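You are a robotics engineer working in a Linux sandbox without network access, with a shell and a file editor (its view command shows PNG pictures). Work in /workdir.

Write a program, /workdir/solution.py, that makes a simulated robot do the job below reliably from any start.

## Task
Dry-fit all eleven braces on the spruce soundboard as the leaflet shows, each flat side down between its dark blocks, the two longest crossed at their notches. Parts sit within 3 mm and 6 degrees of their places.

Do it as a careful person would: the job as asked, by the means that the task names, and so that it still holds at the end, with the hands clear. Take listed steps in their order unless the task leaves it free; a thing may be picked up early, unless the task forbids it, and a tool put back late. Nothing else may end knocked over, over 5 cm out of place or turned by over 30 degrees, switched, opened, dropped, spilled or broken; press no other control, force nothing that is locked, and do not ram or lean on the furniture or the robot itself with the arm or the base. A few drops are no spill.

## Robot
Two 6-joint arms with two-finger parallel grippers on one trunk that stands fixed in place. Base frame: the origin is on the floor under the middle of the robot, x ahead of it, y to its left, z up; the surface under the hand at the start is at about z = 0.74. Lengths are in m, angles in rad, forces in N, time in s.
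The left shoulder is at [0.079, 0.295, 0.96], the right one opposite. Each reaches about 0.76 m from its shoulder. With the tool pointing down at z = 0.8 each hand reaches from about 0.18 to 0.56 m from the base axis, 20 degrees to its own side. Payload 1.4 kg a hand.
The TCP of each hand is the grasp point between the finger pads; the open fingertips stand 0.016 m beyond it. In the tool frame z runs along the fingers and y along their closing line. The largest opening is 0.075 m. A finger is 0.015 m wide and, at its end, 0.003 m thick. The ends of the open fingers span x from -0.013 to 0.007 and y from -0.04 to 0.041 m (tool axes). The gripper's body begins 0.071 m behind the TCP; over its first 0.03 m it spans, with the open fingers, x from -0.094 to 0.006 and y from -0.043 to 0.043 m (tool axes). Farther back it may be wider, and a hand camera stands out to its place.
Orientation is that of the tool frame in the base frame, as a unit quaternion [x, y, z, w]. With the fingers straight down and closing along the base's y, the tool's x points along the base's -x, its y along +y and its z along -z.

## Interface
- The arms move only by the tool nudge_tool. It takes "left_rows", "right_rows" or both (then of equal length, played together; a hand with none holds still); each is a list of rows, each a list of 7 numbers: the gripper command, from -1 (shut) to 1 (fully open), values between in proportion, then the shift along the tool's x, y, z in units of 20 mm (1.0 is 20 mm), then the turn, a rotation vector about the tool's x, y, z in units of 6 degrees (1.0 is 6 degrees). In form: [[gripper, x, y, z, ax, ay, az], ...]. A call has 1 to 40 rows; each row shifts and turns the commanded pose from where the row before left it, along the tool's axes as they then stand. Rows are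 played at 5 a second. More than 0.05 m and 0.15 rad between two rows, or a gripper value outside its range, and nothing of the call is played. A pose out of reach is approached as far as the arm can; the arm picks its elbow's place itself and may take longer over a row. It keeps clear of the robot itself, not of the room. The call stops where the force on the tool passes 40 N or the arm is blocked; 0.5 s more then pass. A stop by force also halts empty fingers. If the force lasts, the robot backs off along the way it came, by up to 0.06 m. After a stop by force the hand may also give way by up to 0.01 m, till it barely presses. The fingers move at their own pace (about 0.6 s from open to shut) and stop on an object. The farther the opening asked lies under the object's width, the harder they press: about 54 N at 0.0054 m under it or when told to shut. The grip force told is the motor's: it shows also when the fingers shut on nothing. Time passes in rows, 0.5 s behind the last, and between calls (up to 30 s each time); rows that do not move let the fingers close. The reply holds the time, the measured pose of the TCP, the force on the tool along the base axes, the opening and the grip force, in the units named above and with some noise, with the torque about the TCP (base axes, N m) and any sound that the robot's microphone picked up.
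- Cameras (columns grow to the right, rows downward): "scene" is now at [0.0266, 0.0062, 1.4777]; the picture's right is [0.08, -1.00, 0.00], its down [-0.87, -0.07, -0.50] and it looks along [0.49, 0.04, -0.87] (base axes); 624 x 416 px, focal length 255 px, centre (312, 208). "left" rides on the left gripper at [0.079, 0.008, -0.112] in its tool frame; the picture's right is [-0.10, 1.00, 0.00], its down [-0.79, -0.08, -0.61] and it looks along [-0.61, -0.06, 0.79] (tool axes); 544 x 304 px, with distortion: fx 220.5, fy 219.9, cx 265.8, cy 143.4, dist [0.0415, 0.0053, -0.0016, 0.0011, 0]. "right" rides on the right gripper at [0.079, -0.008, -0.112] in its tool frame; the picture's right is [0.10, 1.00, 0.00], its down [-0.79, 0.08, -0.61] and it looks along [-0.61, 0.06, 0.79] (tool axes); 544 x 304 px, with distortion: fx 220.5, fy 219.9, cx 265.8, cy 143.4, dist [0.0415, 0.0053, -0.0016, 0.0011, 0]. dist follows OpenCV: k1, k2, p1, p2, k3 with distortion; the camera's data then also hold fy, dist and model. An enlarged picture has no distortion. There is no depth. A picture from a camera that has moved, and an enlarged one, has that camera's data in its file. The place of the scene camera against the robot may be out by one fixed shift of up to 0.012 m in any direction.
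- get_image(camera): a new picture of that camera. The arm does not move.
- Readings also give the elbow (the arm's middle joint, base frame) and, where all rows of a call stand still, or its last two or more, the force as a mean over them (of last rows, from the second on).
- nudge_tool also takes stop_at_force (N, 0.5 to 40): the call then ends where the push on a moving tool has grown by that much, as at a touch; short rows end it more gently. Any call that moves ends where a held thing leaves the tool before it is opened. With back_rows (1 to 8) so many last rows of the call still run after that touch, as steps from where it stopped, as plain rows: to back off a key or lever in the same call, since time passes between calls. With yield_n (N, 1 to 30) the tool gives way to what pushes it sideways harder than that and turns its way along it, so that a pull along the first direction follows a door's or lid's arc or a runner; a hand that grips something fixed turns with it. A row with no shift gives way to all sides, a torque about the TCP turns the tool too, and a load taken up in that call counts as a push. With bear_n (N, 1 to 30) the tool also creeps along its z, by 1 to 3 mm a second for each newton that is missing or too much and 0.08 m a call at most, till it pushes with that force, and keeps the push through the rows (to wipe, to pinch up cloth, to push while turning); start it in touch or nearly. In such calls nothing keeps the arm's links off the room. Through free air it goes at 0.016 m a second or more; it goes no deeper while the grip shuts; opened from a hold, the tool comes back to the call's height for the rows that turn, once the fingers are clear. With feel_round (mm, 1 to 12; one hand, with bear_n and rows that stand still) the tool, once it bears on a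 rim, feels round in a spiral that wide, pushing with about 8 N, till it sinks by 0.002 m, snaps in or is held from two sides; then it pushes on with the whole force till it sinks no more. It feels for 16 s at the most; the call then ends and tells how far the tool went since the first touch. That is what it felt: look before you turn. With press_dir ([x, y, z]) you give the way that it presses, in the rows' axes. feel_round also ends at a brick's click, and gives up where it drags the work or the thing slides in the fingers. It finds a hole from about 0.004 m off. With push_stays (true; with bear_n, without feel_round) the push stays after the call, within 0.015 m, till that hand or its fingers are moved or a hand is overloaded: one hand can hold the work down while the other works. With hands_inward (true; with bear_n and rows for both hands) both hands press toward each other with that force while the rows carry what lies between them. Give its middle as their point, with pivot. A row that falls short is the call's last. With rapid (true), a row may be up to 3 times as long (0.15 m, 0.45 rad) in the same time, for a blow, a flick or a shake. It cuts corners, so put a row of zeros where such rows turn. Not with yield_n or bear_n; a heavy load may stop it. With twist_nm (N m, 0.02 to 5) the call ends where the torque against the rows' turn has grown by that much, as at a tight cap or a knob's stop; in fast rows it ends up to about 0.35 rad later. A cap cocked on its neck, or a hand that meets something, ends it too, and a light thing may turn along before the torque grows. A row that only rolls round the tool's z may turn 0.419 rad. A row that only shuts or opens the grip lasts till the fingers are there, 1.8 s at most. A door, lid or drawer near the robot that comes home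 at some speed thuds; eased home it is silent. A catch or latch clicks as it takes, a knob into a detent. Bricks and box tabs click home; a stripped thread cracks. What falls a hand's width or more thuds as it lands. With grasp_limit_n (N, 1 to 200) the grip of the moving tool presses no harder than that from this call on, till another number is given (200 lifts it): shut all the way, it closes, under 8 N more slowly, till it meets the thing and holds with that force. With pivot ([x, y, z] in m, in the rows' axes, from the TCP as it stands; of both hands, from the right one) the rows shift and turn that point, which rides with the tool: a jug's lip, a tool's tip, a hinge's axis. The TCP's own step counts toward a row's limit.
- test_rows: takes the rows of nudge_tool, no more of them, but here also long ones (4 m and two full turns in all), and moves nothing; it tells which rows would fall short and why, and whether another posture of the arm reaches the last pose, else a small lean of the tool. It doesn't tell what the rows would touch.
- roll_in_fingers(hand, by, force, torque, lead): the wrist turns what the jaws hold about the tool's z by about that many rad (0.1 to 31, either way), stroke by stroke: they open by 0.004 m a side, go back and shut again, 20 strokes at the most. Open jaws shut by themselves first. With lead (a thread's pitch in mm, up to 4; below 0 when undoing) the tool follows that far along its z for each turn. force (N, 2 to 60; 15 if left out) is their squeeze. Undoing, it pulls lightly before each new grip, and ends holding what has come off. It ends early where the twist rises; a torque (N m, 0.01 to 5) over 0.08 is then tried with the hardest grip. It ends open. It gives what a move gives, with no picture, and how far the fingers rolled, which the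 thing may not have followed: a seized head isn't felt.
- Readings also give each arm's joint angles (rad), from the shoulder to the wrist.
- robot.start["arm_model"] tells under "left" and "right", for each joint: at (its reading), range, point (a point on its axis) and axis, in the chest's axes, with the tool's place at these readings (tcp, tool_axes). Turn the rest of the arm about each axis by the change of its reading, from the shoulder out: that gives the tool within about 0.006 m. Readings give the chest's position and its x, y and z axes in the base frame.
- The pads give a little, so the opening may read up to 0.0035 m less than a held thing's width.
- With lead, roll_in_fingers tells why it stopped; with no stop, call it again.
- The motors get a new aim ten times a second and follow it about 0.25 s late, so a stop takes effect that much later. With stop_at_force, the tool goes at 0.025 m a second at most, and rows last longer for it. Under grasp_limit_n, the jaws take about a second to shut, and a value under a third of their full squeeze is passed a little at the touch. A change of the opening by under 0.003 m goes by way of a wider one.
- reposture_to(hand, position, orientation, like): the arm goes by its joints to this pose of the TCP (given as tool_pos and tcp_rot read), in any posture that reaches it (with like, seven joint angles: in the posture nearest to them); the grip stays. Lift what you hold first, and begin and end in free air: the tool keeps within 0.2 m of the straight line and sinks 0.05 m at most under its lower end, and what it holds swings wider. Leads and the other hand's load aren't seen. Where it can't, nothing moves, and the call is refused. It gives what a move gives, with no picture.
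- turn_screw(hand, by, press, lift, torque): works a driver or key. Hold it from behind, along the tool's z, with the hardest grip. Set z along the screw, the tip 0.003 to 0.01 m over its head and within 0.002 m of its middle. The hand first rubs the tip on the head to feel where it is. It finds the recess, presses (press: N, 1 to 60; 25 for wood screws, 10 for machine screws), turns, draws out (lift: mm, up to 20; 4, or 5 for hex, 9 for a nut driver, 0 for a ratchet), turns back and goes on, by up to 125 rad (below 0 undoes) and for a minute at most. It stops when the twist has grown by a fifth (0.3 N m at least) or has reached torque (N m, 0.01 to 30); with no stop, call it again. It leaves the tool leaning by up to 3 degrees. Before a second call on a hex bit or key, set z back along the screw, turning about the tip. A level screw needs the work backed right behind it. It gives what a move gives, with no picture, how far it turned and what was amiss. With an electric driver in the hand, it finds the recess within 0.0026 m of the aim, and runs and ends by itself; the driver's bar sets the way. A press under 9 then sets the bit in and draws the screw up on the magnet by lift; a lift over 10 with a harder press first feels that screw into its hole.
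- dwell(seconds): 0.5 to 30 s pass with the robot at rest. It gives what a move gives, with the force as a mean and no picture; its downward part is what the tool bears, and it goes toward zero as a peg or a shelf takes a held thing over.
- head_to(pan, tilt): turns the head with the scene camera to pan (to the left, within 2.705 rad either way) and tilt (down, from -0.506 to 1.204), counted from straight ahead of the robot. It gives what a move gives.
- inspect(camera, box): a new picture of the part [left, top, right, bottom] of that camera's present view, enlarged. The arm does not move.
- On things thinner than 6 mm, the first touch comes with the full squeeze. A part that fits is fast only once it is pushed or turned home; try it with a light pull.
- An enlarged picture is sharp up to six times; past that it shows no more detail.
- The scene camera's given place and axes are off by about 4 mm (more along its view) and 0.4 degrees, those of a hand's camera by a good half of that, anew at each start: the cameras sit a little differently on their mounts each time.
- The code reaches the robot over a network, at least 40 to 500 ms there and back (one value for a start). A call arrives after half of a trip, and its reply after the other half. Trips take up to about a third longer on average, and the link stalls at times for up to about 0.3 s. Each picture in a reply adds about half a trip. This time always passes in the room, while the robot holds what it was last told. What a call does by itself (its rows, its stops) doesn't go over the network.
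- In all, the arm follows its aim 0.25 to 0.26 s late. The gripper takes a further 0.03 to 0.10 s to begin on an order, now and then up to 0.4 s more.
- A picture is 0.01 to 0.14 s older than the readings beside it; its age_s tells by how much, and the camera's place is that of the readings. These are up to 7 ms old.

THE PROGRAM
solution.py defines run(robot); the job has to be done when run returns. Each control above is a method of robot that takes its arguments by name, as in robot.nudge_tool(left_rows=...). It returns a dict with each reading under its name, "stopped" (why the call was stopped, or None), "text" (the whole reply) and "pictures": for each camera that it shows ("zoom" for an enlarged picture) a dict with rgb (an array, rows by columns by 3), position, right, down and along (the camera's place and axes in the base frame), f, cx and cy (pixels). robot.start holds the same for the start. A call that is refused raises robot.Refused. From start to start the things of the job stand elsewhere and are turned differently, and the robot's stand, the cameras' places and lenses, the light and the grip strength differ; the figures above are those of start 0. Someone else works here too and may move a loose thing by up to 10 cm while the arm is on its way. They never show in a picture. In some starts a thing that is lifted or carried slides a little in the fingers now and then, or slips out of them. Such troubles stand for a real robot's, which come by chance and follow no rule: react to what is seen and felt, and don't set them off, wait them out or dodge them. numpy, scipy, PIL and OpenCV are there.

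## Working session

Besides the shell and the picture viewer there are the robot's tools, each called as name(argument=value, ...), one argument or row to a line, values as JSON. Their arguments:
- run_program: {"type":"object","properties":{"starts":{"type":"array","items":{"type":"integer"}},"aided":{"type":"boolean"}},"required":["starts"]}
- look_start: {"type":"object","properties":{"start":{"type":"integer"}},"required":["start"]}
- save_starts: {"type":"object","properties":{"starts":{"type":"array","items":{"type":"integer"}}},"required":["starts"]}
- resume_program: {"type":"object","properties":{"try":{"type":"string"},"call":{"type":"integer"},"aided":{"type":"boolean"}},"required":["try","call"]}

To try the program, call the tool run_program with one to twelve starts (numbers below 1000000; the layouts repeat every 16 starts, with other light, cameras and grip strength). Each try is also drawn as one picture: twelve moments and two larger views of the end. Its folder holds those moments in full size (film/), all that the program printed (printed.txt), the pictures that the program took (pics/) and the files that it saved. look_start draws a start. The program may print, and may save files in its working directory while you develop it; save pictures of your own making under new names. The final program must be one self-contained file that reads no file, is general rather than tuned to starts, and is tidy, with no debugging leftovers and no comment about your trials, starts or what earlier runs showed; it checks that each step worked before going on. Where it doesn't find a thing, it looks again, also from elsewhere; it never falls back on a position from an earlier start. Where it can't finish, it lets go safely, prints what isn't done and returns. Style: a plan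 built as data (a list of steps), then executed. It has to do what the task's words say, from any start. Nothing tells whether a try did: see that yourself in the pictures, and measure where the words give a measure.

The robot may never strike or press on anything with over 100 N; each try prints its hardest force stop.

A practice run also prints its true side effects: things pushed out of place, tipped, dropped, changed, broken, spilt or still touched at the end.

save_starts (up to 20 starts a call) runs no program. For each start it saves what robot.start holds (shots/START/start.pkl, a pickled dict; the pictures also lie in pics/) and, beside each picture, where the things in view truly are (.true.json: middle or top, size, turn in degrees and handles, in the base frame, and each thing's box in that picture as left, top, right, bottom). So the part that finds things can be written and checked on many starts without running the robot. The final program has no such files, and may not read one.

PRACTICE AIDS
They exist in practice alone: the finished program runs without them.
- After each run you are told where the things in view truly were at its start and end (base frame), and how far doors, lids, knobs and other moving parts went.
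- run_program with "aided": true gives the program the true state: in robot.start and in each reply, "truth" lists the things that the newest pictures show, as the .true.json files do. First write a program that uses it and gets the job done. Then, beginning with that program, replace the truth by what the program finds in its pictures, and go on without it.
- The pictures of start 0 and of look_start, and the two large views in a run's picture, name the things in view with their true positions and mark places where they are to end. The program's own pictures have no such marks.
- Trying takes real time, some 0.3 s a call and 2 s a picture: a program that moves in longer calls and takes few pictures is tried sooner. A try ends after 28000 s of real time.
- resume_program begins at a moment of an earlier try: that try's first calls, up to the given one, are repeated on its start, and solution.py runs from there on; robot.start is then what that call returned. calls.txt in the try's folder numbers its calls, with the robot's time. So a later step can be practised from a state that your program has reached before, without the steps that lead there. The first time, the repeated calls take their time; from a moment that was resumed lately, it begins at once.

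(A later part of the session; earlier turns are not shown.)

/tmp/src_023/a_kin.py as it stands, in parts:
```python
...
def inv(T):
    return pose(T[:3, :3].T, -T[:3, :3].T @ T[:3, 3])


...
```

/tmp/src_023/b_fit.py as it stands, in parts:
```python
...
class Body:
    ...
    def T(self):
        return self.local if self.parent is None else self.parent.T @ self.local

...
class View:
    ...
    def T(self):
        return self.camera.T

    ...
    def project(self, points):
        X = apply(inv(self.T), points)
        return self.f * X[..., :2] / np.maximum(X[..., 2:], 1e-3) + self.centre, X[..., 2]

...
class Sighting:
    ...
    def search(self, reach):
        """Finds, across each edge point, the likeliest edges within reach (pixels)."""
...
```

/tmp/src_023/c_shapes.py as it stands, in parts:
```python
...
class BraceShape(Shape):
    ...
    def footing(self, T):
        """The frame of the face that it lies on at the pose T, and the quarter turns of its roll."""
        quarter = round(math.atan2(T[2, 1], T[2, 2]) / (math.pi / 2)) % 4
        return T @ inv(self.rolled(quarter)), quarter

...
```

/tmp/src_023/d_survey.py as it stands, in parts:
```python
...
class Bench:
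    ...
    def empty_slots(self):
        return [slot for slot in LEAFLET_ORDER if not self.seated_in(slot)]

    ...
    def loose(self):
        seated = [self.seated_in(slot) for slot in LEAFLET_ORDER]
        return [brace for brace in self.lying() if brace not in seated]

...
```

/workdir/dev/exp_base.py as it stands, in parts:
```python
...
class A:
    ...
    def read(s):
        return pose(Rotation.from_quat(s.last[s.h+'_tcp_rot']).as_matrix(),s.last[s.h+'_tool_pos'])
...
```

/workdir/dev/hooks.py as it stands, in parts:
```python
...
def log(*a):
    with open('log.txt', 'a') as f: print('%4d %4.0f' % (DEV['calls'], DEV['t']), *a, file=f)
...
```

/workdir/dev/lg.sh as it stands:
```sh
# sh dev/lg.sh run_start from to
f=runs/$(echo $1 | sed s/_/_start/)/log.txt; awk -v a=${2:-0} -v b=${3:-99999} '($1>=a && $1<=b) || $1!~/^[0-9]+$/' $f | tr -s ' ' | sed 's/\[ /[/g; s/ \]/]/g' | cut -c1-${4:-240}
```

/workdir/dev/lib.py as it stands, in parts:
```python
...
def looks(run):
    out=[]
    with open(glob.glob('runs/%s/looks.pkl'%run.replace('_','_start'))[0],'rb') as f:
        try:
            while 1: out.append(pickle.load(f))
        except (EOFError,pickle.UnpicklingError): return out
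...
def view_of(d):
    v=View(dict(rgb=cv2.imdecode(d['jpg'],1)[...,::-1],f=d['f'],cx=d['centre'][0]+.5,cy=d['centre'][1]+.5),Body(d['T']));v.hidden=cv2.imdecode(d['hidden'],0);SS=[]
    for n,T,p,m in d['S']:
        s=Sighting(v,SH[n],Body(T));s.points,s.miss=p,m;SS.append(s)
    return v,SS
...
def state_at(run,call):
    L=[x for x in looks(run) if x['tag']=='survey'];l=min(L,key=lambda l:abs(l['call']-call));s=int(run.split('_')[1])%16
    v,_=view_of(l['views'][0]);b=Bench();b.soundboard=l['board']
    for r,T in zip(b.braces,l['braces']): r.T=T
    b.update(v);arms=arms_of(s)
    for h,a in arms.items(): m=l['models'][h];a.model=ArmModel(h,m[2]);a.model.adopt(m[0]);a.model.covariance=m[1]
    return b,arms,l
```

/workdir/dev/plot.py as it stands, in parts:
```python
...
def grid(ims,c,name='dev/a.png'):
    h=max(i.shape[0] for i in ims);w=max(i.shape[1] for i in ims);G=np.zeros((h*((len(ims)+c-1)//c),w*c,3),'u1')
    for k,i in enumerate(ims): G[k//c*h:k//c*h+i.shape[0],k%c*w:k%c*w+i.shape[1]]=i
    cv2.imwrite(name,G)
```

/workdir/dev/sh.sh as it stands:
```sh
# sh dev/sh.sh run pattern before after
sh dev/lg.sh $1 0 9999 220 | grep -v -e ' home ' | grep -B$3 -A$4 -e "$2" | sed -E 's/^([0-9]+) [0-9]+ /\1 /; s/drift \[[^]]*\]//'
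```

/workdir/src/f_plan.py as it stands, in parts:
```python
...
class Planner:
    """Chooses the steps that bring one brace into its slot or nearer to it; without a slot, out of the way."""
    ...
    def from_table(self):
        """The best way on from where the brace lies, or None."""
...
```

View /workdir/dev/a.png

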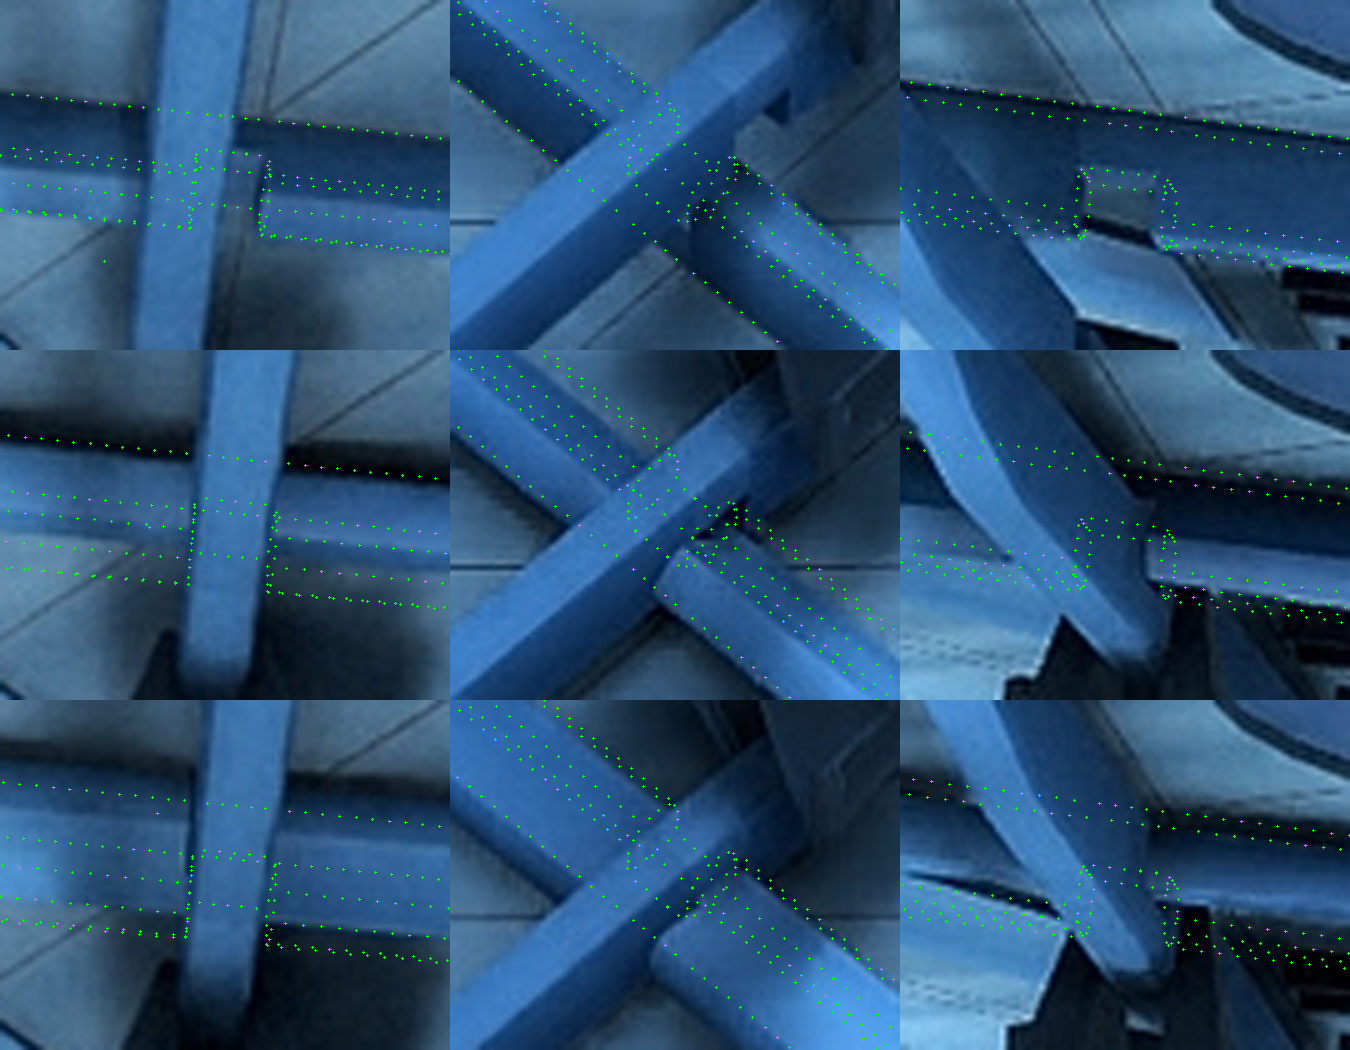

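```bash
cd /workdir && rm -rf runs/023_*/pics; cat > dev/sc.py <<'E'
import sys,glob,re
for d in sys.argv[1:]:
    L=open(d+'/log.txt').read().splitlines();on=0;cur=None;out=[]
    for l in L:
        if '== PICK' in l: cur='short cross' in l;on=0;p=l.split('brace')[-1].split()[0] if cur else ''
        elif '== INSERT' in l and cur: on=1;out.append(p)
        elif '==' in l: on=0
        elif on:
            m=re.search(r'ends \[([^]]*)\]',l)
            if m:
                e=[float(x) for x in m.group(1).replace('-',' -').split()]
                h=(e[3]+e[4])/2
                if 'creep' in l: out.append('%.0f/%.0f/%.0f'%(e[0],(e[1]+e[2])/2,h))
                elif h<20: out.append('L(%.1f;%.0f,%.0f)'%(e[0],e[3],e[4]))
            if 'NOTDOWN' in l: out.append('X')
    print(d[5:].replace('_start','_'),' '.join(out)[:330])
E
python3 dev/sc.py runs/019_* runs/023_* runs/018_* 2>&1 | sed 's/-0\//0\//g'; sed -n 1,110p src/c_shapes.py
```

```text
019_11 R+42/0 0/6/8 -2/7/8 -1/1/8 0/-1/0 1/0/0 L(0.5;0,0)
019_13 R+9/14 0/5/9 0/6/8 -1/-1/1 2/-1/1 L(-0.3;1,0)
019_14 L+42/44 -1/4/8 0/4/8 2/-2/3 1/0/1 L(0.9;0,2)
019_16 R+9/14 0/5/8 1/6/8 -1/0/2 0/0/-0 L(-0.4;1,0)
019_19 L+9/27 0/6/9 0/6/9 1/-1/3 0/-1/1 L(-0.2;1,-0)
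019_26 R+9/14 0/5/10 -2/6/8 -1/-2/10 1/-4/3 0/-2/1 L(0.9;0,0)
019_28 R+9/14 -1/5/10 0/5/8 2/1/8 1/-1/1 0/0/0 L(-0.4;0,0)
019_4 R+9/14 -1/5/9 -1/5/9 -1/0/1 -1/0/1 L(0.1;-0,0)
019_5 L+9/27 -2/4/16 4/6/12 X -6/6/17 -3/6/17 X -1/5/9 0/6/8 0/2/8 1/-2/4 0/1/0 L(0.8;1,-0)
019_7 L+9/14 -1/7/9 0/5/7 1/-1/1 0/0/-0 L(-0.5;1,-0)
019_8 R-9/44 1/3/12 1/6/8 0/1/1 0/0/1 L(-0.4;2,0)
019_9 R+9/-0 0/5/9 -1/6/8 -2/1/8 -2/-1/3 -2/0/1 L(-0.5;-0,-0)
023_22 L+42/48 -1/7/8 0/7/8 2/1/4 1/1/1 L(0.8;0,2)
023_23 L+9/14 -2/6/16 1/7/8 1/1/7 0/-2/2 0/-1/0 L(-0.6;1,0)
023_24 R-9/48 -1/5/9 0/5/9 -1/0/1 -2/0/1 L(-0.4;2,0)
023_27 R+42/0 -3/6/9 -1/6/9 1/0/3 1/0/1 L(0.8;-0,0)
023_31 R+9/-0 0/6/8 -1/6/8 1/0/8 0/-1/1 0/0/0 L(-0.3;1,0)
023_33 L+60/48 -1/5/8 -1/6/7 -1/-1/7 1/-3/4 1/-1/0 L(0.4;1,1)
023_34 R+9/-0 0/6/8 0/5/8 -1/0/1 -2/0/1 L(-0.4;1,0)
023_35 L+9/37 0/4/8 1/5/7 0/1/8 2/-2/2 1/-1/-0 L(-0.0;0,-0)
023_44 R+9/14 -2/6/8 0/5/8 -1/-2/8 -1/-2/8 -1/-2/8 -1/-2/8 0/0/6 0/1/6 0/1/6 1/3/6 0/1/6 0/-1/6 0/-1/6 -1/-1/6 0/-2/6 -1/0/6 0/1/6 -1/3/6 0/3/5 0/3/5 -1/1/6 L(-0.2;0,11) -1/-1/6 -1/-1/6 -1/-1/7 -1/-1/6 0/-1/6 -1/1/7 0/1/7 1/2/7 -1/3/6 0/1/6 -1/-1/6 -1/-1/6 -1/-1/6 -1/-2/6 -1/-1/5 -1/1/5 -2/2/4 -2/3/4 0/3/4 -1/2/3 L(-0.6;4,3) 
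023_51 L+9/27 X L+9/37 -7/5/17 0/4/15 X 0/3/7 -1/6/8 -1/3/7 1/-1/2 0/0/-0 L(0.3;0,-0)
023_53 L+9/37 -1/6/9 0/5/8 0/2/8 1/-2/5 0/2/0 L(0.7;0,-0)
023_69 L0/14 0/5/9 -1/7/8 0/1/8 1/-2/2 -1/0/1 L(-0.5;1,-0)
018_0 R+9/14 2/2/10 0/3/9 1/2/9 1/-1/9 2/0/2 0/0/1 0/-1/1 L(-0.4;0,1) L+9/-0 0/5/8 0/3/7 0/4/8 0/0/1 -1/0/0 L(-0.6;0,-0) L+9/14 0/5/8 0/4/7 0/3/8 1/0/2 1/0/0 1/-1/0 L(0.5;0,-0) L+9/-0 0/5/8 0/3/7 0/4/7 1/-1/3 1/0/0 0/1/-0 L(-0.5;0,-0) L+9/14 -1/4/8 0/2/8 0/4/8 0/3/7 0/2/8 0/0/7 -1/1/8 1/-1/2 1/0/0 0/-1/0 L(-0.2;0
018_1 L+68/48 -2/5/8 -1/4/8 -1/4/8 -1/3/8 1/2/8 -2/1/7 -1/1/7 0/0/3 2/-1/8 -1/-1/-2 0/0/0 L(-0.1;1,0)
018_10 R+9/14 X R+9/27 X R+9/27 X R+0/27 0/2/7 -1/4/1 0/0/2 L(-0.0;1,0)
018_11 R+42/0 0/1/9 0/1/8 0/1/8 0/0/8 1/0/8 0/0/8 0/1/8 -1/-1/8 4/-1/7 1/-1/6 4/1/6 3/0/6 L(0.1;6,7) X 0/1/9 0/1/9 -1/1/9 1/1/8 1/1/9 0/1/8 0/1/8 1/0/8 1/0/8 0/0/8 1/1/8 1/0/8 L(0.6;9,8) X 1/2/11 2/3/10 0/4/10 2/2/10 2/2/10 1/1/7 1/2/7 1/2/7 2/1/7 1/0/7 1/2/7 1/1/7 L(-0.5;5,7) X 295/257/0
018_12 R+9/14 1/1/8 0/2/8 1/2/8 1/-1/1 0/1/0 L(-0.4;0,0)
018_15 R+9/-0 0/3/8 0/3/7 -1/3/8 -1/1/7 -1/2/8 -3/1/4 -3/2/0 -2/1/0 L(0.2;0,1)
018_2 R+9/-0 1/3/8 0/4/8 0/3/8 -1/1/8 -1/2/8 -1/1/7 1/1/8 -1/0/0 1/0/-0 L(-0.2;0,0)
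018_3 L+9/27 -2/3/16 0/6/8 1/3/8 0/2/8 1/1/8 0/1/7 0/0/8 0/-2/2 1/-1/0 0/-1/0 L(0.3;1,0)
018_5 L+9/14 -2/3/16 1/5/8 0/5/7 1/2/7 1/2/8 -1/2/7 -1/2/8 0/-1/2 1/0/0 0/0/0 L(-0.5;0,-0)
018_6 L+42/48 L+9/-0 -1/1/8 0/3/8 0/2/8 -1/2/8 0/1/8 -2/1/7 -1/2/8 0/-1/2 1/0/0 -1/-1/0 L(-0.8;1,-0)
018_7 L+9/14 -1/3/8 0/4/7 -1/4/7 -1/3/7 1/0/-0 -1/0/-0 L(-0.6;1,-0)
018_8 R-9/48 L(-0.2;18,18) X R-9/48 0/2/9 2/2/8 1/1/0 1/0/1 L(0.1;1,0)

# ---------------------------------------------------------------- the kit

MM = 0.001
TABLE_Z, TRAY_Z, SOUNDBOARD_Z = 0.74, 0.75, 0.76
BLOCK_HEIGHT = 4.8 * MM


def warmth(colours):
    """How far a colour lies toward orange: more on the braces than on the spruce, least on mat and trays."""
    return np.log((colours[..., 0] + 6) / (colours[..., 2] + 6))


class BraceShape(Shape):
    """One kind of brace, given in mm. Its origin is the middle of its flat side; x points to the notch's end."""
    END, NOTCH_AT, NOTCH_WIDTH = 6.5, 118, 9.2
    DOUBTS = {0: 0, 1: 0.02, 3: 0.02, 2: 0.04}  # For each quarter turn of roll: how much less likely than standing.

    def __init__(self, name, length, width, height, taper, notch=None):
        self.name, self.notched = name, notch is not None
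        self.length, self.width, self.height = length * MM, width * MM, height * MM
        stations = [(0, 0, self.END), (0.4 * taper, 0, self.END + 0.62 * (height - self.END)), (taper, 0, height)]
        if notch:
            near, far = self.NOTCH_AT - self.NOTCH_WIDTH / 2, self.NOTCH_AT + self.NOTCH_WIDTH / 2
            stations += [(near, 0, height), (near + 0.01, *notch), (far - 0.01, *notch), (far, 0, height),
                         (148, 0, height), (189.5, 0, 11), (235, 0, 14.8), (length - 20, 0, 11), (length, 0, self.END)]
        else:
            stations += [(length - x, low, high) for x, low, high in stations[::-1]]
        sections, half = [], width / 2
        for x, low, high in stations[::-1]:
            cut = 0.01 if (low, high) == notch and high < height else min(0.27 * width, 2.1)
            outline = [(-half, low), (half, low), (half, high - 1.2 * cut), (half - cut, high), (cut - half, high),
                       (-half, high - 1.2 * cut)]
            sections.append([[length / 2 - x, y, z] for y, z in outline])
        self.sections = np.array(sections) * MM
        self.corners = self.sections.reshape(-1, 3)
        super().__init__([self.sections[i:i + 2].reshape(-1, 3) for i in range(len(sections) - 1)],
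                         loft_edges(self.sections, 2 * MM))
        self.sawn = np.abs(self.edges[:, 2:, 0]).max(1) > 0.9  # The edges of the ends and of the notch's walls.
        self.weights[~self.sawn] = 0.15  # Points along one long edge share their errors.
        self.middle = np.array([0, 0, self.height / 2])
        self.ends = np.array([[-self.length / 2, 0, 0], [self.length / 2, 0, 0]])
        self.notch = self.length / 2 - self.NOTCH_AT * MM if notch else np.inf
        self.marks = np.vstack([self.ends] + [self.notch * EX for _ in range(self.notched)])
        along = np.linspace(-1, 1, 40) * (self.length / 2 - MM)
        self.middles = np.column_stack([along, 0 * along, self.top(along) / 2])

    def top(self, x):
        return np.interp(x, self.sections[:, 3, 0], self.sections[:, 3, 2])

    def across(self, quarter):
        """How wide and how high it is when rolled by so many quarter turns."""
        return (self.height, self.width) if quarter % 2 else (self.width, self.height)

    def rolled(self, quarter):
        """Its pose, when rolled so, against the middle of the face that it then lies on."""
        R = rot(quarter * math.pi / 2 * EX)
        return pose(R, EZ * self.across(quarter)[1] / 2 - R @ self.middle)

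    def ways_to_lie(self):
        """Quarter turns of roll, turn end for end, and how much less likely that is than standing."""
        return [(quarter, turn, doubt) for quarter, doubt in self.DOUBTS.items()
                for turn in ((0, math.pi) if self.notched else (0,))]

    def footing(self, T):
        """The frame of the face that it lies on at the pose T, and the quarter turns of its roll."""
        quarter = round(math.atan2(T[2, 1], T[2, 2]) / (math.pi / 2)) % 4
        return T @ inv(self.rolled(quarter)), quarter

    @staticmethod
    def blobs(view):
        warm = warmth(view.rgb) * np.clip(view.rgb[..., 0] / 90, 0, 1)
        return blurred(warm, 2.5) - blurred(warm, 14)

    def shows(self, faces, facing):
        """Sawn faces lie in the shade, so only their upper edges show well."""
        return np.where(self.sawn, (facing > 0) & (faces[:, 0, 2] > 0.5), facing == 1)

    @staticmethod
    def edge_strength(colours, lit, crease):
        change = np.linalg.norm(colours[:, 4:-2] - colours[:, 2:-4], axis=-1)
        warm = warmth(colours)
        contrast = (colours[:, :-6, 0] + 6) / (colours[:, 6:, 0] + 6)
        warmer = (warm[:, :-6] > warm[:, 6:] + 0.05) & (contrast > 0.65 * lit) & ~crease
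        brighter = contrast > np.where(crease, 1.12, 1.4)
        return np.where(warmer | brighter & lit, change / 12, brighter * 0.5 * change / (change + 30)) * (warm[:, :-6] > 0.4)


LONG_CROSS = BraceShape("long cross brace", 308, 8, 16, 46, notch=(0, 8))
SHORT_CROSS = BraceShape("short cross brace", 290, 8, 16, 46, notch=(8.4, 16))
NECK_GRAFT = BraceShape("flat neck graft", 124, 15, 9, 20)
SHOULDER_BAR = BraceShape("thick shoulder bar", 196, 12, 17, 40)
LONG_TONE = BraceShape("long tone bar", 170, 7, 15, 51)
MEDIUM_TONE = BraceShape("medium tone bar", 144, 7, 14, 43.2)
SHORT_TONE = BraceShape("short tone bar", 106, 7, 13, 31.8)
LONG_FINGER = BraceShape("long finger brace", 62, 6, 12, 18.6)
SHORT_FINGER = BraceShape("short finger brace", 47, 6, 12, 14.1)


class Slot:
    """A brace's place on the soundboard, given in mm and degrees from the board's middle; y points to the neck."""

    def __init__(self, shape, x, y, angle):
        self.shape = shape
        self.local = pose(rot(angle * DEG * EZ), (x * MM, y * MM, 0))

    def seats(self, soundboard):
        """The poses in which a brace sits here: one without a notch fits either way round."""
        turns = (0,) if self.shape.notched else (0, math.pi)
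        return [soundboard @ self.local @ pose(rot(turn * EZ)) for turn in turns]
```

```bash
cd /workdir && sed -n '/^class Arm:/,/^class Eyes/p' src/e_arm.py
```

```text
class Arm:
    """One arm, moved by true poses of its tool."""
    ROW_UNITS = np.array([0.02] * 3 + [6 * DEG] * 3)
    SHAKE = np.array([0.45, 1.3, -1.3, 1.0, 0.8, 0.8])  # How a tremor that frees the joints is shared among them.
    TREMOR = 0.013
    MOST_URGE = np.array([0.008, 0.028, 0.016, 0.016, 0.012, 0.01])
    STIFFNESS = np.array([80, 80, 80, 10, 10, 10])  # N m per rad.
    WIDEST = 0.075
    CRUISE_Z = 0.80
    SQUEEZE = 25

    def __init__(self, link, hand):
        self.link, self.hand, side = link, hand, SIDE[hand]
        self.model = ArmModel(hand, inv(self.as_read()) @ camera_pose(link.first_pictures[hand]))
        self.command, self.random = self.as_read(), np.random.default_rng(0)
        self.urge = np.zeros(6)  # What is added to the joints' commands against friction and weight.
        self.opening = self.WIDEST
        self.drift = np.eye(4)  # What the latest look adds to the model.
        self.load = self.hold = None  # The brace in the fingers, and its pose in the tool's axes.
        self.parking = pose(tool_turn(-0.3 * side, 0.8, -0.1 * side), (0.18, 0.57 * side, 0.94))

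    def sense(self, name):
        return self.link.readings[f"{self.hand}_{name}"]

    def as_read(self):
        return pose(Rotation.from_quat(self.sense("tcp_rot")).as_matrix(), self.sense("tool_pos"))

    def state(self):
        """The joint readings, and how far the command is ahead of them."""
        q = inverse(self.hand, self.as_read())[0]
        return q, inverse(self.hand, self.command)[0] - q

    @property
    def T(self):
        return self.drift @ self.model.tool(*self.state())

    @property
    def aim(self):
        return self.drift @ self.model.tool(inverse(self.hand, self.command)[0] - self.urge)

    def joints_for(self, T):
        return self.model.joints_for(inv(self.drift) @ T)

    def solids(self):
        hand = [apply(self.T, solid) for solid in HAND_SOLIDS + finger_solids(self.sense("finger_gap"))]
        limbs = limb_solids(self.hand, self.model.true_joints(*self.state()))
        return hand + [apply(self.model.base, solid) for solid in limbs]

    def load_solids(self):
        return [apply(self.T @ self.hold, solid) for solid in self.load.shape.solids] if self.load else []

    def limbs_at(self, T):
        """Points all over the arm, without its hand, when the tool has the pose T."""
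        return apply(self.model.base, filled(limb_solids(self.hand, inverse(self.hand, inv(self.model.base) @ T)[0])))

    def bulk(self):
        """Points all over the hand and its load, in the tool's axes."""
        points = [filled(HAND_SOLIDS), *finger_solids(max(self.opening, 0.015))]
        if self.load is not None:
            points.append(apply(self.hold, np.vstack([self.load.shape.corners, self.load.shape.middles])))
        return np.vstack(points)

    def lifted(self, T):
        """The pose T, raised to where hand and load are clear of the work, even if the load should tilt a little."""
        overhang = np.linalg.norm(apply(self.hold, self.load.shape.ends), axis=1).max() if self.load else 0
        return shifted(T, max(self.CRUISE_Z + 0.2 * overhang - apply(T, self.bulk())[:, 2].min(), 0) * EZ)

    def trust(self, camera):
        """Goes by the pose in which a look has found the hand's camera."""
        self.drift = camera.T @ inv(self.model.tool(*self.state()) @ self.model.mount)

    def anchor(self):
        """In free air: makes the pose that the robot holds as its command the one that is reckoned with here."""
        q = inverse(self.hand, self.command)[0]
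        self.link.call("reposture_to", hand=self.hand, position=self.command[:3, 3].tolist(),
                       orientation=Rotation.from_matrix(self.command[:3, :3]).as_quat().tolist(),
                       like=[float(angle) for angle in joints_as_read(self.hand, q)])

    def play(self, joint_rows, **options):
        """Plays one row for each set of joint angles, or more where the step is too long for one."""
        stops = [self.command] + [forward(self.hand, np.clip(q, JOINT_LOW + 0.01, JOINT_HIGH - 0.01)) for q in joint_rows]
        stops = [T for a, b in zip(stops, stops[1:]) for T in self.line(a, b, 0.036)]
        for first in range(0, len(stops), 40):
            rows, reached = [], self.command
            for T in stops[first:first + 40]:
                row = np.round(offset(reached, T) / self.ROW_UNITS, 2)
                reached = reached @ motion(row * self.ROW_UNITS)
                rows.append([round(2 * self.opening / self.WIDEST - 1, 2), *row.tolist()])
            reply = self.link.call("nudge_tool", **{self.hand + "_rows": rows}, **options)
            if reply["stopped"] or "out of reach" in reply["text"]:
                self.command, self.urge = self.as_read(), np.zeros(6)
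                raise Setback(reply["stopped"] or f"a pose was out of the {self.hand} arm's reach")
            self.command = reached

    def set_opening(self, opening):
        self.opening = float(opening)
        self.play([inverse(self.hand, self.command)[0]] * 5, grasp_limit_n=self.SQUEEZE)

    def relax(self):
        """Stops pressing on whatever the tool touches."""
        self.urge = np.zeros(6)
        self.play([self.state()[0]])

    def grips(self, width):
        """Whether the shut fingers hold something of that width."""
        return max(width - 4 * MM, 1.5 * MM) < self.sense("finger_gap") < width + 1.5 * MM

    def has_lost_load(self):
        return self.load is not None and (self.sense("finger_gap") < 1.5 * MM or self.opening > 0)

    def line(self, start, goal, pace):
        """Poses along the straight way, pace (m) apart."""
        change = offset(start, goal)
        count = int(max(np.linalg.norm(change[:3]) / pace, np.linalg.norm(change[3:]) / (4 * pace))) + 1
        return [between(start, goal, (i + 1) / count) for i in range(count)]

    def follow(self, poses, tremor=0.0, more_urge=0.0):
        """Goes through poses. A tremor (rad) keeps the joints from sticking, so that they follow closely."""
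        swings = np.outer(tremor * (-1.0) ** np.arange(len(poses)), self.SHAKE)
        self.play(np.array([self.joints_for(T) for T in poses]) + self.urge + more_urge + swings)

    def glide(self, goal, pace=0.015):
        self.follow(self.line(self.aim, goal, pace))

    def creep(self, goal, pace=MM, force=np.zeros(3), point=FINGERTIP):
        """Goes straight and slowly, under a slight tremor, while a point of the tool comes to push with a force."""
        T, joints, axes = arm_frames(self.hand, self.joints_for(goal))
        urge = np.cross(axes, apply(T, point) - joints) @ force / self.STIFFNESS
        start, count = self.aim, max(len(self.line(self.aim, goal, pace)), 4)
        parts = np.r_[np.linspace(0, 1, count + 1)[1:], np.ones(7)]
        self.follow([between(start, goal, part) for part in parts],
                    self.TREMOR * np.r_[np.ones(count + 3), 0.75, 0.5, 0.25, 0], np.outer(parts, urge - self.urge))
        self.urge = urge

    def settle(self, goal):
        """Comes to rest on a pose in free air, under a tremor that dies away."""
        poses, self.urge = self.line(self.aim, goal, 0.01), np.zeros(6)
        self.follow(poses + [goal] * 16, np.r_[np.zeros(len(poses)), np.linspace(0.028, 0.006, 15), 0])

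    def home_in(self, goal, within=0.8 * MM):
        """In free air: works off what the joints' friction has left of the way to a pose."""
        points = np.vstack([FINGERTIP] + ([apply(self.hold, self.load.shape.ends)] if self.load else []))
        for _ in range(8):
            miss = np.abs((apply(self.T, points) - apply(goal, points)) * [1, 1, 0.65]).max()
            if miss < within:
                return
            lag = self.joints_for(goal) - self.joints_for(self.T)
            self.urge = np.clip(self.urge + 0.8 * lag, -self.MOST_URGE, self.MOST_URGE)
            self.follow([goal] * 4, np.array([0.006, 0.005, 0.003, 0]))
            within *= 1.08
        if miss > 3 * MM:
            raise Setback(f"something holds up the {self.hand} hand")

    def swing(self, start, goal, detour):
        """Poses of a level swing about the shoulder from start to goal, with a detour of the joints on the way."""
        q0, q1 = (inverse(self.hand, T)[0] for T in (start, goal))
        tilts = [pose(rot(-(q[0] + q[5]) * EZ) @ T[:3, :3]) for q, T in ((q0, start), (q1, goal))]
        bulk, poses = self.bulk(), []
        lows = [apply(T, bulk)[:, 2].min() for T in (start, goal)]
        for part in np.linspace(0, 1, int((np.abs(q1 - q0) + 3 * np.abs(detour)) @ [10, 8, 8, 3, 3, 6]) + 2):
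            q, out = q0 + part * (q1 - q0), min(1.0, 2 * math.sin(math.pi * part))
            R = rot((q[0] + q[5]) * EZ) @ between(*tilts, part)[:3, :3]
            T = pose(R, apply(forward(self.hand, q), WRIST_IN_TOOL) - R @ WRIST_IN_TOOL)
            T = forward(self.hand, inverse(self.hand, T)[0] + out * detour)
            short = np.interp(part, (0, 1), lows) - apply(T, bulk)[:, 2].min()
            poses.append(shifted(T, (max(short, 0) if detour.any() else short) * EZ))
        return [start] + poses[1:-1] + [goal]

    def travel(self, goal, ground, other=None):
        """Goes up, across and down to a pose, clear of what stands on the table and of the other arm, if given."""
        self.drift = np.eye(4)
        start, end, bulk = self.lifted(self.aim), self.lifted(goal), self.bulk()
        neighbour = other and cKDTree(np.vstack([apply(other.T, other.bulk()), other.limbs_at(other.T)]))

        def is_clear(poses):
            points = apply_each(poses, bulk)
            clear = self.model.strain(poses, ArmModel.PASSING) < np.inf
            clear &= (points[..., 2] > ground.at(points) + 0.01).all(1)
            if neighbour:
                clear &= neighbour.query(points, distance_upper_bound=0.02)[0].min(1) > 0.015
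            return clear[1:-1].all()

        for size in np.linspace(0, 1, 400):
            across = self.swing(start, end, self.random.normal(size=6) * math.sqrt(size) * (0, 0.5, 0.5, 0.4, 0.3, 0.6))
            if is_clear(np.array(across)):
                stops, self.urge = [self.aim] + across + [goal], np.zeros(6)
                paces = [0.01] + [0.02 if self.load else 0.03] * (len(across) - 1) + [0.012]
                self.follow([T for a, b, pace in zip(stops, stops[1:], paces) for T in self.line(a, b, pace)])
                return
        raise Setback(f"no clear way for the {self.hand} arm")

    def rise(self):
        """Goes straight up, slowly at first, till hand and load are clear."""
        start, self.urge = self.aim, np.zeros(6)
        top = self.lifted(start)
        if top[2, 3] > start[2, 3] + 0.02:
            self.follow(self.line(start, shifted(start, 0.022 * EZ), 2 * MM), self.TREMOR)
        self.glide(top, 8 * MM)

    def park(self, ground):
        """Goes out of the other arm's way and of the scene camera's view, to where its camera sees the soundboard."""
        if np.linalg.norm(offset(self.T, self.lifted(self.parking))) > 0.1:
            self.opening = 0.0 if self.load else 0.03
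            self.travel(self.lifted(self.parking), ground)
            self.anchor()


# ---------------------------------------------------------------- the cameras

class Eyes:
```

```bash
cd /workdir && sh dev/sh.sh 023_51 NOTDOWN 6 5 | cut -c1-200 | sed -E 's/inhand [^ ]+ //; s/TRUE.*//' ; echo; sh dev/sh.sh 019_5 NOTDOWN 5 4 | cut -c1-200 | sed -E 's/inhand [^ ]+ //; s/TRUE.*//' | head -24
```

```text
 247 525 == PICK short cross brace L+9/27 q0 roll0 c0.5 [393.7 133.1 740.]
 255 551 examine 97%336,92%666,99%269 305/306 297/300 198/200 0.86 moved [0.1 -0.4 0.2 0.9 0.1] roll 1 cam [0.5 -0.2 0.6] 
 259 565 close: off [-1.1 -0.1 -0.3] gap 7.1 of 8.0 F 25.6
 261 571 == INSERT
 267 581 UNSURE 94%346,99%364,95%701 49/76 76/234 54/275 0.25 slid [-0. -0. 0. -0. 0.] ends [0.6 3.2 4. 64.8 68.3] 
 267 581 SETBACK the short cross brace needs a new grip
 267 581 NOTDOWN
 271 586 == PUT [470. 495. 740.]
 278 600 58/62 179/180 178/179 0.84 slid [-1.2 -0.1 -1. 0.8 -0.4] ends [1.2 9.4 2.8 83.9 87.8] 
 280 610 creep [0 0 3] ends [-0.2 -2.6 -1.3 4.8 4.2]
 281 613 creep [0 0 0] ends [1. -1.4 -0.6 0.9 1.6]
 295 629 survey X.......... board [0. -0. 0.]
--
 308 663 close: off [0.1 1.1 0.4] gap 7.0 of 8.0 F 32.6
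 310 668 == INSERT
 317 682 46/67 226/242 262/285 0.82 slid [-1.4 -0.4 -0.7 -2.6 -1.1] ends [0.3 -9.2 -4.5 73.8 73.2] 
 323 691 47/66 199/218 263/275 0.82 slid [-0.1 -0.6 0.1 -0.1 0.1] ends [2.6 5.1 7.1 24.4 26.2] 
 324 696 creep [0 6 5] ends [-7.2 5.7 4.7 21.3 12.7]
 325 701 creep [0 6 15] ends [0.2 3.7 3.6 15.1 14.]
 325 701 NOTDOWN
 332 709 51/67 223/240 240/256 0.82 slid [-0. 0.2 -0.2 0.2 0.2] ends [3.3 8.1 6.7 54.8 60.] 
 338 718 43/66 202/218 261/275 0.79 slid [0.1 0.2 -0.1 -0.3 -0.] ends [1.8 6.1 6.1 24.8 26.1] 
 339 724 creep [0 6 5] ends [0.2 1.6 3.7 7.6 7.2]
 340 727 creep [0 6 6] ends [-0.7 5.9 5.5 8. 7.]
 341 732 creep [0 -4 6] ends [-0.9 4.1 1.7 6.8 7.8]

 179 445 == INSERT
 183 452 51/67 235/264 246/265 0.79 slid [0.4 -0.2 -0.5 0.6 -0.] ends [0.9 8.4 2.2 60.7 65.7] 
 187 459 52/66 225/249 258/274 0.76 slid [0.1 0. 0.1 -0.3 -0.] ends [2.1 8. 7.8 23.2 26.1] 
 188 466 creep [0 6 5] ends [-2.4 4. 4.6 17.9 14.2]
 189 471 creep [0 6 15] ends [3.8 5.6 5.5 10.3 13.4]
 189 471 NOTDOWN
 194 476 53/65 235/257 244/256 0.78 slid [0.1 0.2 -0.1 0.3 0.3] ends [4.1 7.9 8.1 54.5 60.8] 
 198 483 54/66 235/255 257/274 0.76 slid [0.1 -0.3 0.2 -0.5 -0.1] ends [0.4 7.6 6.9 24. 25.8] 
 199 490 creep [0 6 5] ends [-6. 6.5 6. 21.5 13.1]
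 200 496 creep [0 6 15] ends [-3.3 6.8 5.6 19. 14.9]
 200 496 NOTDOWN
 205 501 52/66 240/263 238/257 0.80 slid [-0.1 0.2 -0.2 0.3 0.3] ends [4.7 8.9 7.5 55. 61.1] 
 209 508 54/66 227/251 261/274 0.77 slid [0.1 -0.1 0.1 -0.3 -0.1] ends [1.5 6. 6.2 22. 23.8] 
 210 515 creep [0 6 5] ends [-0.7 5.2 5. 10.2 8.]
 211 518 creep [0 6 8] ends [-0.4 5.7 5.6 8.3 7.8]
```

```bash
cd /workdir && cat > dev/t30.py <<'E'
exec(open('dev/lib.py').read())
run,call=sys.argv[1].split(':')
b,arms,l=state_at(run,int(call))
slot=b.empty_slots()[0];br=[r for r in b.loose() if r.shape is slot.shape][0]
print(slot.shape.name,br.T[:3,3],slot.shape.footing(br.T)[1])
P=Planner(arms,b,br,slot,np.random.default_rng(0))
mp=Planner.meeting_place
def mp2(s,*a):
    r=mp(s,*a);print('   meet',a[0].hand,a[1][:3,3]*1e3,a[3][:3,3]*1e3,r[0]);return r
Planner.meeting_place=mp2
fh=Planner.from_hand
def fh2(s,arm,hold,limit=np.inf):
    r=fh(s,arm,hold,limit);print('from_hand',arm.hand,inv(hold)[:3,3]*1e3,inv(hold)[:3,2],limit,r and (r.cost,[x.action for x in r.steps]));return r
Planner.from_hand=fh2
t=time.time();o=P.from_table();print(o and (o.cost,[s.action for s in o.steps]),time.time()-t)
E
python3 dev/t30.py 023_44:461 | tail -50
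```

```text
   meet right [-97.27 -14.25   6.73] [ 13.6    0.    18.08] 1.0506477948592305
   meet right [-97.27 -14.25   6.73] [ 20.54   0.    18.25] 1.157639485621299
   meet right [-97.27 -14.25   6.73] [  6.02   0.    17.39] 1.1139374118292842
   meet right [-97.27 -14.25   6.73] [ 22.66   0.    18.08] 0.812350651980902
   meet right [-97.27 -14.25   6.73] [ 54.38   0.    17.5 ] 0.5809034483072301
   meet right [-97.27 -14.25   6.73] [ 56.79   0.    18.25] 0.5385377715910953
from_hand right [-97.27 -14.25   6.73] [-0.24  0.97  0.  ] 8.664390861858077 (np.float64(10.975500913874507), ['put_down'])
   meet right [-96.64 -13.39   7.05] [  0.    0.   17.5] 0.42903622516382633
   meet right [-96.64 -13.39   7.05] [  2.42   0.    18.25] 0.372385262061318
   meet right [-96.64 -13.39   7.05] [  0.    0.   17.5] 0.28527961330030016
   meet right [-96.64 -13.39   7.05] [  2.42   0.    18.25] 0.1793203479846374
   meet right [-96.64 -13.39   7.05] [-2.42  0.   18.25] 0.26548265224031053
   meet right [-96.64 -13.39   7.05] [  4.54   0.    18.08] 0.32672412885792795
from_hand right [-96.64 -13.39   7.05] [ 0.6  0.8  0. ] 8.525133010052459 (np.float64(10.975500913874507), ['put_down'])
   meet right [-86.09 -14.08   7.05] [ 65.86   0.    18.25] 0.8367551826725167
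   meet right [-86.09 -14.08   7.05] [ 58.91   0.    18.08] 0.920558215979036
   meet right [-86.09 -14.08   7.05] [ 72.5   0.   17.5] 0.663711526272834
   meet right [-86.09 -14.08   7.05] [ 69.46   0.    17.39] 1.355890172771816
   meet right [-86.09 -14.08   7.05] [ 61.32   0.    16.62] inf
   meet right [-86.09 -14.08   7.05] [ 88.21   0.    18.25] 0.5976795268621509
from_hand right [-86.09 -14.08   7.05] [-0.45  0.89  0.  ] 8.380206378581658 (np.float64(11.00236849383468), ['put_down'])
   meet right [-97.57 -12.62   7.05] [  0.    0.   17.5] 0.4119905970967664
   meet right [-97.57 -12.62   7.05] [  2.42   0.    18.25] 0.3507413747049759
   meet right [-97.57 -12.62   7.05] [  0.    0.   17.5] 0.2074965786655662
   meet right [-97.57 -12.62   7.05] [-2.42  0.   18.25] 0.23529731372873128
   meet right [-97.57 -12.62   7.05] [  2.42   0.    18.25] 0.17116986776788673
   meet right [-97.57 -12.62   7.05] [  4.54   0.    18.08] 0.27457942192492973
from_hand right [-97.57 -12.62   7.05] [ 0.69  0.72  0.  ] 8.352414933033394 (np.float64(10.975500913874507), ['put_down'])
   meet right [-95.15 -14.08   6.73] [ 56.79   0.    18.25] 0.838721329617139
   meet right [-95.15 -14.08   6.73] [ 63.44   0.    17.5 ] 0.6713798802802176
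   meet right [-95.15 -14.08   6.73] [ 58.91   0.    18.08] 0.9822809188548505
   meet right [-95.15 -14.08   6.73] [ 79.14   0.    18.25] 0.7265960147193589
   meet right [-95.15 -14.08   6.73] [ 60.39   0.    17.39] 1.500700662725729
   meet right [-95.15 -14.08   6.73] [ 77.04   0.    18.08] inf
from_hand right [-95.15 -14.08   6.73] [-0.45  0.89  0.  ] 8.324773981828827 (np.float64(10.98622788085058), ['put_down'])
   meet right [-98.06 -12.24   7.05] [  0.    0.   17.5] 0.3027601702986717
   meet right [-98.06 -12.24   7.05] [  2.42   0.    18.25] 0.3799783567049523
   meet right [-98.06 -12.24   7.05] [  0.    0.   17.5] 0.223547175036827
   meet right [-98.06 -12.24   7.05] [  2.42   0.    18.25] 0.23363183663683396
   meet right [-98.06 -12.24   7.05] [-2.42  0.   18.25] 0.2698471847279009
   meet right [-98.06 -12.24   7.05] [  4.54   0.    18.08] 0.3491124830768481
from_hand right [-98.06 -12.24   7.05] [ 0.74  0.67  0.  ] 8.240315722551886 (np.float64(10.975500913874507), ['put_down'])
   meet right [101.32 -12.24   7.95] [  2.42   0.    18.25] 0.5713847716917964
   meet right [101.32 -12.24   7.95] [  9.06   0.    17.5 ] 0.5380899116596151
   meet right [101.32 -12.24   7.95] [-11.48   0.    18.25] 0.4602074688915493
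   meet right [101.32 -12.24   7.95] [  4.52   0.    18.08] 0.41720780577366895
   meet right [101.32 -12.24   7.95] [-4.52  0.   18.08] 0.5896906736458669
   meet right [101.32 -12.24   7.95] [ 12.11   0.    17.39] 0.41679746782460075
from_hand right [101.32 -12.24   7.95] [ 0.74  0.67  0.  ] 7.7868838753812 (np.float64(10.975500913874507), ['put_down'])
(np.float64(11.17040845585566), ['pick_up', 'put_down']) 13.6210196018219
```

```bash
cd /workdir && grep -h -A14 NUDGE runs/023_start53/log.txt | grep -v home | cut -c1-190 | head -24; echo; grep -h -A8 NUDGE runs/023_start69/log.txt | grep -v home | cut -c1-190 | head -40; cat > /tmp/c2.py <<'E'
exec(open('dev/lib.py').read())
ims=[]
for run in ('023_53','023_69'):
  L=[l for l in looks(run) if l['tag']=='survey']
  import re
  cs=[int(l.split()[0]) for l in open('runs/%s/log.txt'%run.replace('_','_start')) if 'NUDGE' in l]
  k=[i for i,l in enumerate(L) if l['call']>=cs[0]][0]
  for l in L[k:k+3]:
    v,_=view_of(l['views'][0]);u=v.project(np.array([[.66,.38,.75]]))[0][0].astype(int)
    ims.append(cv2.resize(v.rgb[max(u[1]-110,0):u[1]+130,max(u[0]-190,0):u[0]+190].astype('u1')[...,::-1],None,fx=1.2,fy=1.2))
grid(ims,3)
E
python3 /tmp/c2.py
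```

```text
 523  933 == NUDGE short tone bar [-48.3  20.7   4.4] [-51.4 -32.4] at [ 768.7  445.3] yaw -76 tilt 59
 531  954   examine 96%51,0%0,0%0 116/116 115/116 105/106 0.86 moved [ 0.2 -0.2 -0.5  0.4  0.9] roll 2 cam [ 0.5  0.1  0.5] TRUE d[ 2  3  1] t0(2)
 533  965   tip [ 1.7 -2.8 -0.5]
 535  976   tip [ 2.5  3.7  2.3]
 547  990 survey XXXXXX..... board [ 0.  0.  0.]
 547  990 == NUDGE short tone bar [-48.3  20.7   3.2] [-54.6 -30.1] at [ 719.   426.4] yaw -79 tilt 43
 555 1013   examine 98%79,0%0,0%0 116/116 108/116 62/64 0.87 moved [ 0.9 -1.4 -2.1  1.9  2.4] roll 2 cam [ 0.2 -0.7  0.4] TRUE d[ 1  2  3] t0(2)
 557 1024   tip [-1.  -3.8 -1.7]
 558 1033   tip [ 4.6 -1.6 -1.2]
 570 1045 survey XXXXXX..... board [-0. -0. -0.]
 582 1052 survey XXXXXX..... board [ 0.  0.  0.]
 594 1058 survey XXXXXX..... board [-0. -0. -0.]
 606 1064 survey XXXXXX..... board [-0. -0.  0.]
 618 1070 survey XXXXXX..... board [ 0.  0. -0.]
 630 1077 survey XXXXXX..... board [ 0. -0.  0.]
 642 1083 survey XXXXXX..... board [-0.  0.  0.]
 654 1090 survey XXXXXX..... board [ 0. -0. -0.]
 666 1096 survey XXXXXX..... board [-0. -0. -0.]
 678 1102 survey XXXXXX..... board [ 0.  0.  0.]
 690 1108 survey XXXXXX..... board [ 0.  0. -0.]

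 545 1087 == NUDGE short tone bar [-48.3  20.7   4.4] [-51.6 -32.1] at [ 768.5  448.4] yaw -76 tilt 59
 553 1113   examine 94%31,0%0,0%0 116/116 113/116 106/106 0.85 moved [ 0.2 -0.8 -0.6  1.   1.1] roll 3 cam [ 0.4  0.3  0.3] TRUE d[ 3  6  1] t0(3)
 555 1125   tip [-2.  -1.  -1.1]
 557 1136   tip [ 2.5  3.5  3.9]
 569 1151 survey XXXXXX..... board [-0. -0.  0.]
 569 1151 == NUDGE short tone bar [ 48.2  20.7   3.1] [-63.    4.4] at [ 721.1  428.5] yaw -77 tilt 44
 578 1176   examine 94%81,w,84%53,0%0 116/116 115/118 103/111 0.87 moved [ 0.3 -0.4 -1.2  0.6  1.3] roll 2 cam [ 0.6  0.2  0.1] TRUE d[ 2  6  1] t0(3)
 580 1187   tip [-3.8 -1.2 -2.1]
 581 1195   tip [ 3.1 -7.1  0.3]
 593 1208 survey XXXXXX..... board [ 0.  0. -0.]
 593 1208 == NUDGE short tone bar [-66.   -0.9   6.5] [  8.6 -71.8] at [ 668.4  427.7] yaw -84 tilt 38
 601 1233   examine 94%70,0%0,0%0 85/87 86/93 15/15 0.81 moved [-0.2  3.   3.3  2.5  4.6] roll 90 cam [ 0.6 -0.7 -0.5] TRUE d[ 2  6  1] t0(0)
 601 1233 SETBACK the short tone bar lies otherwise than it seemed
 605 1237 == PICK short tone bar L+38/27 q0 roll24 c5.9 [ 671.9  428.3  740.4]
 612 1250   examine 95%71,0%0,0%0 82/87 87/94 117/120 0.86 moved [ 0.4  0.2 -0.9  0.2  0.8] roll 1 cam [ 0.3 -0.2 -0. ] TRUE d[ 2  6  1] t0(1)
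 622 1272 SETBACK something holds up the left hand
 638 1294 survey XXXXXX..... board [-0.  0. -0.]
 638 1294 == PICK short tone bar L+22/14 q0 roll24 c4.8 [ 673.4  429.   741. ]
```

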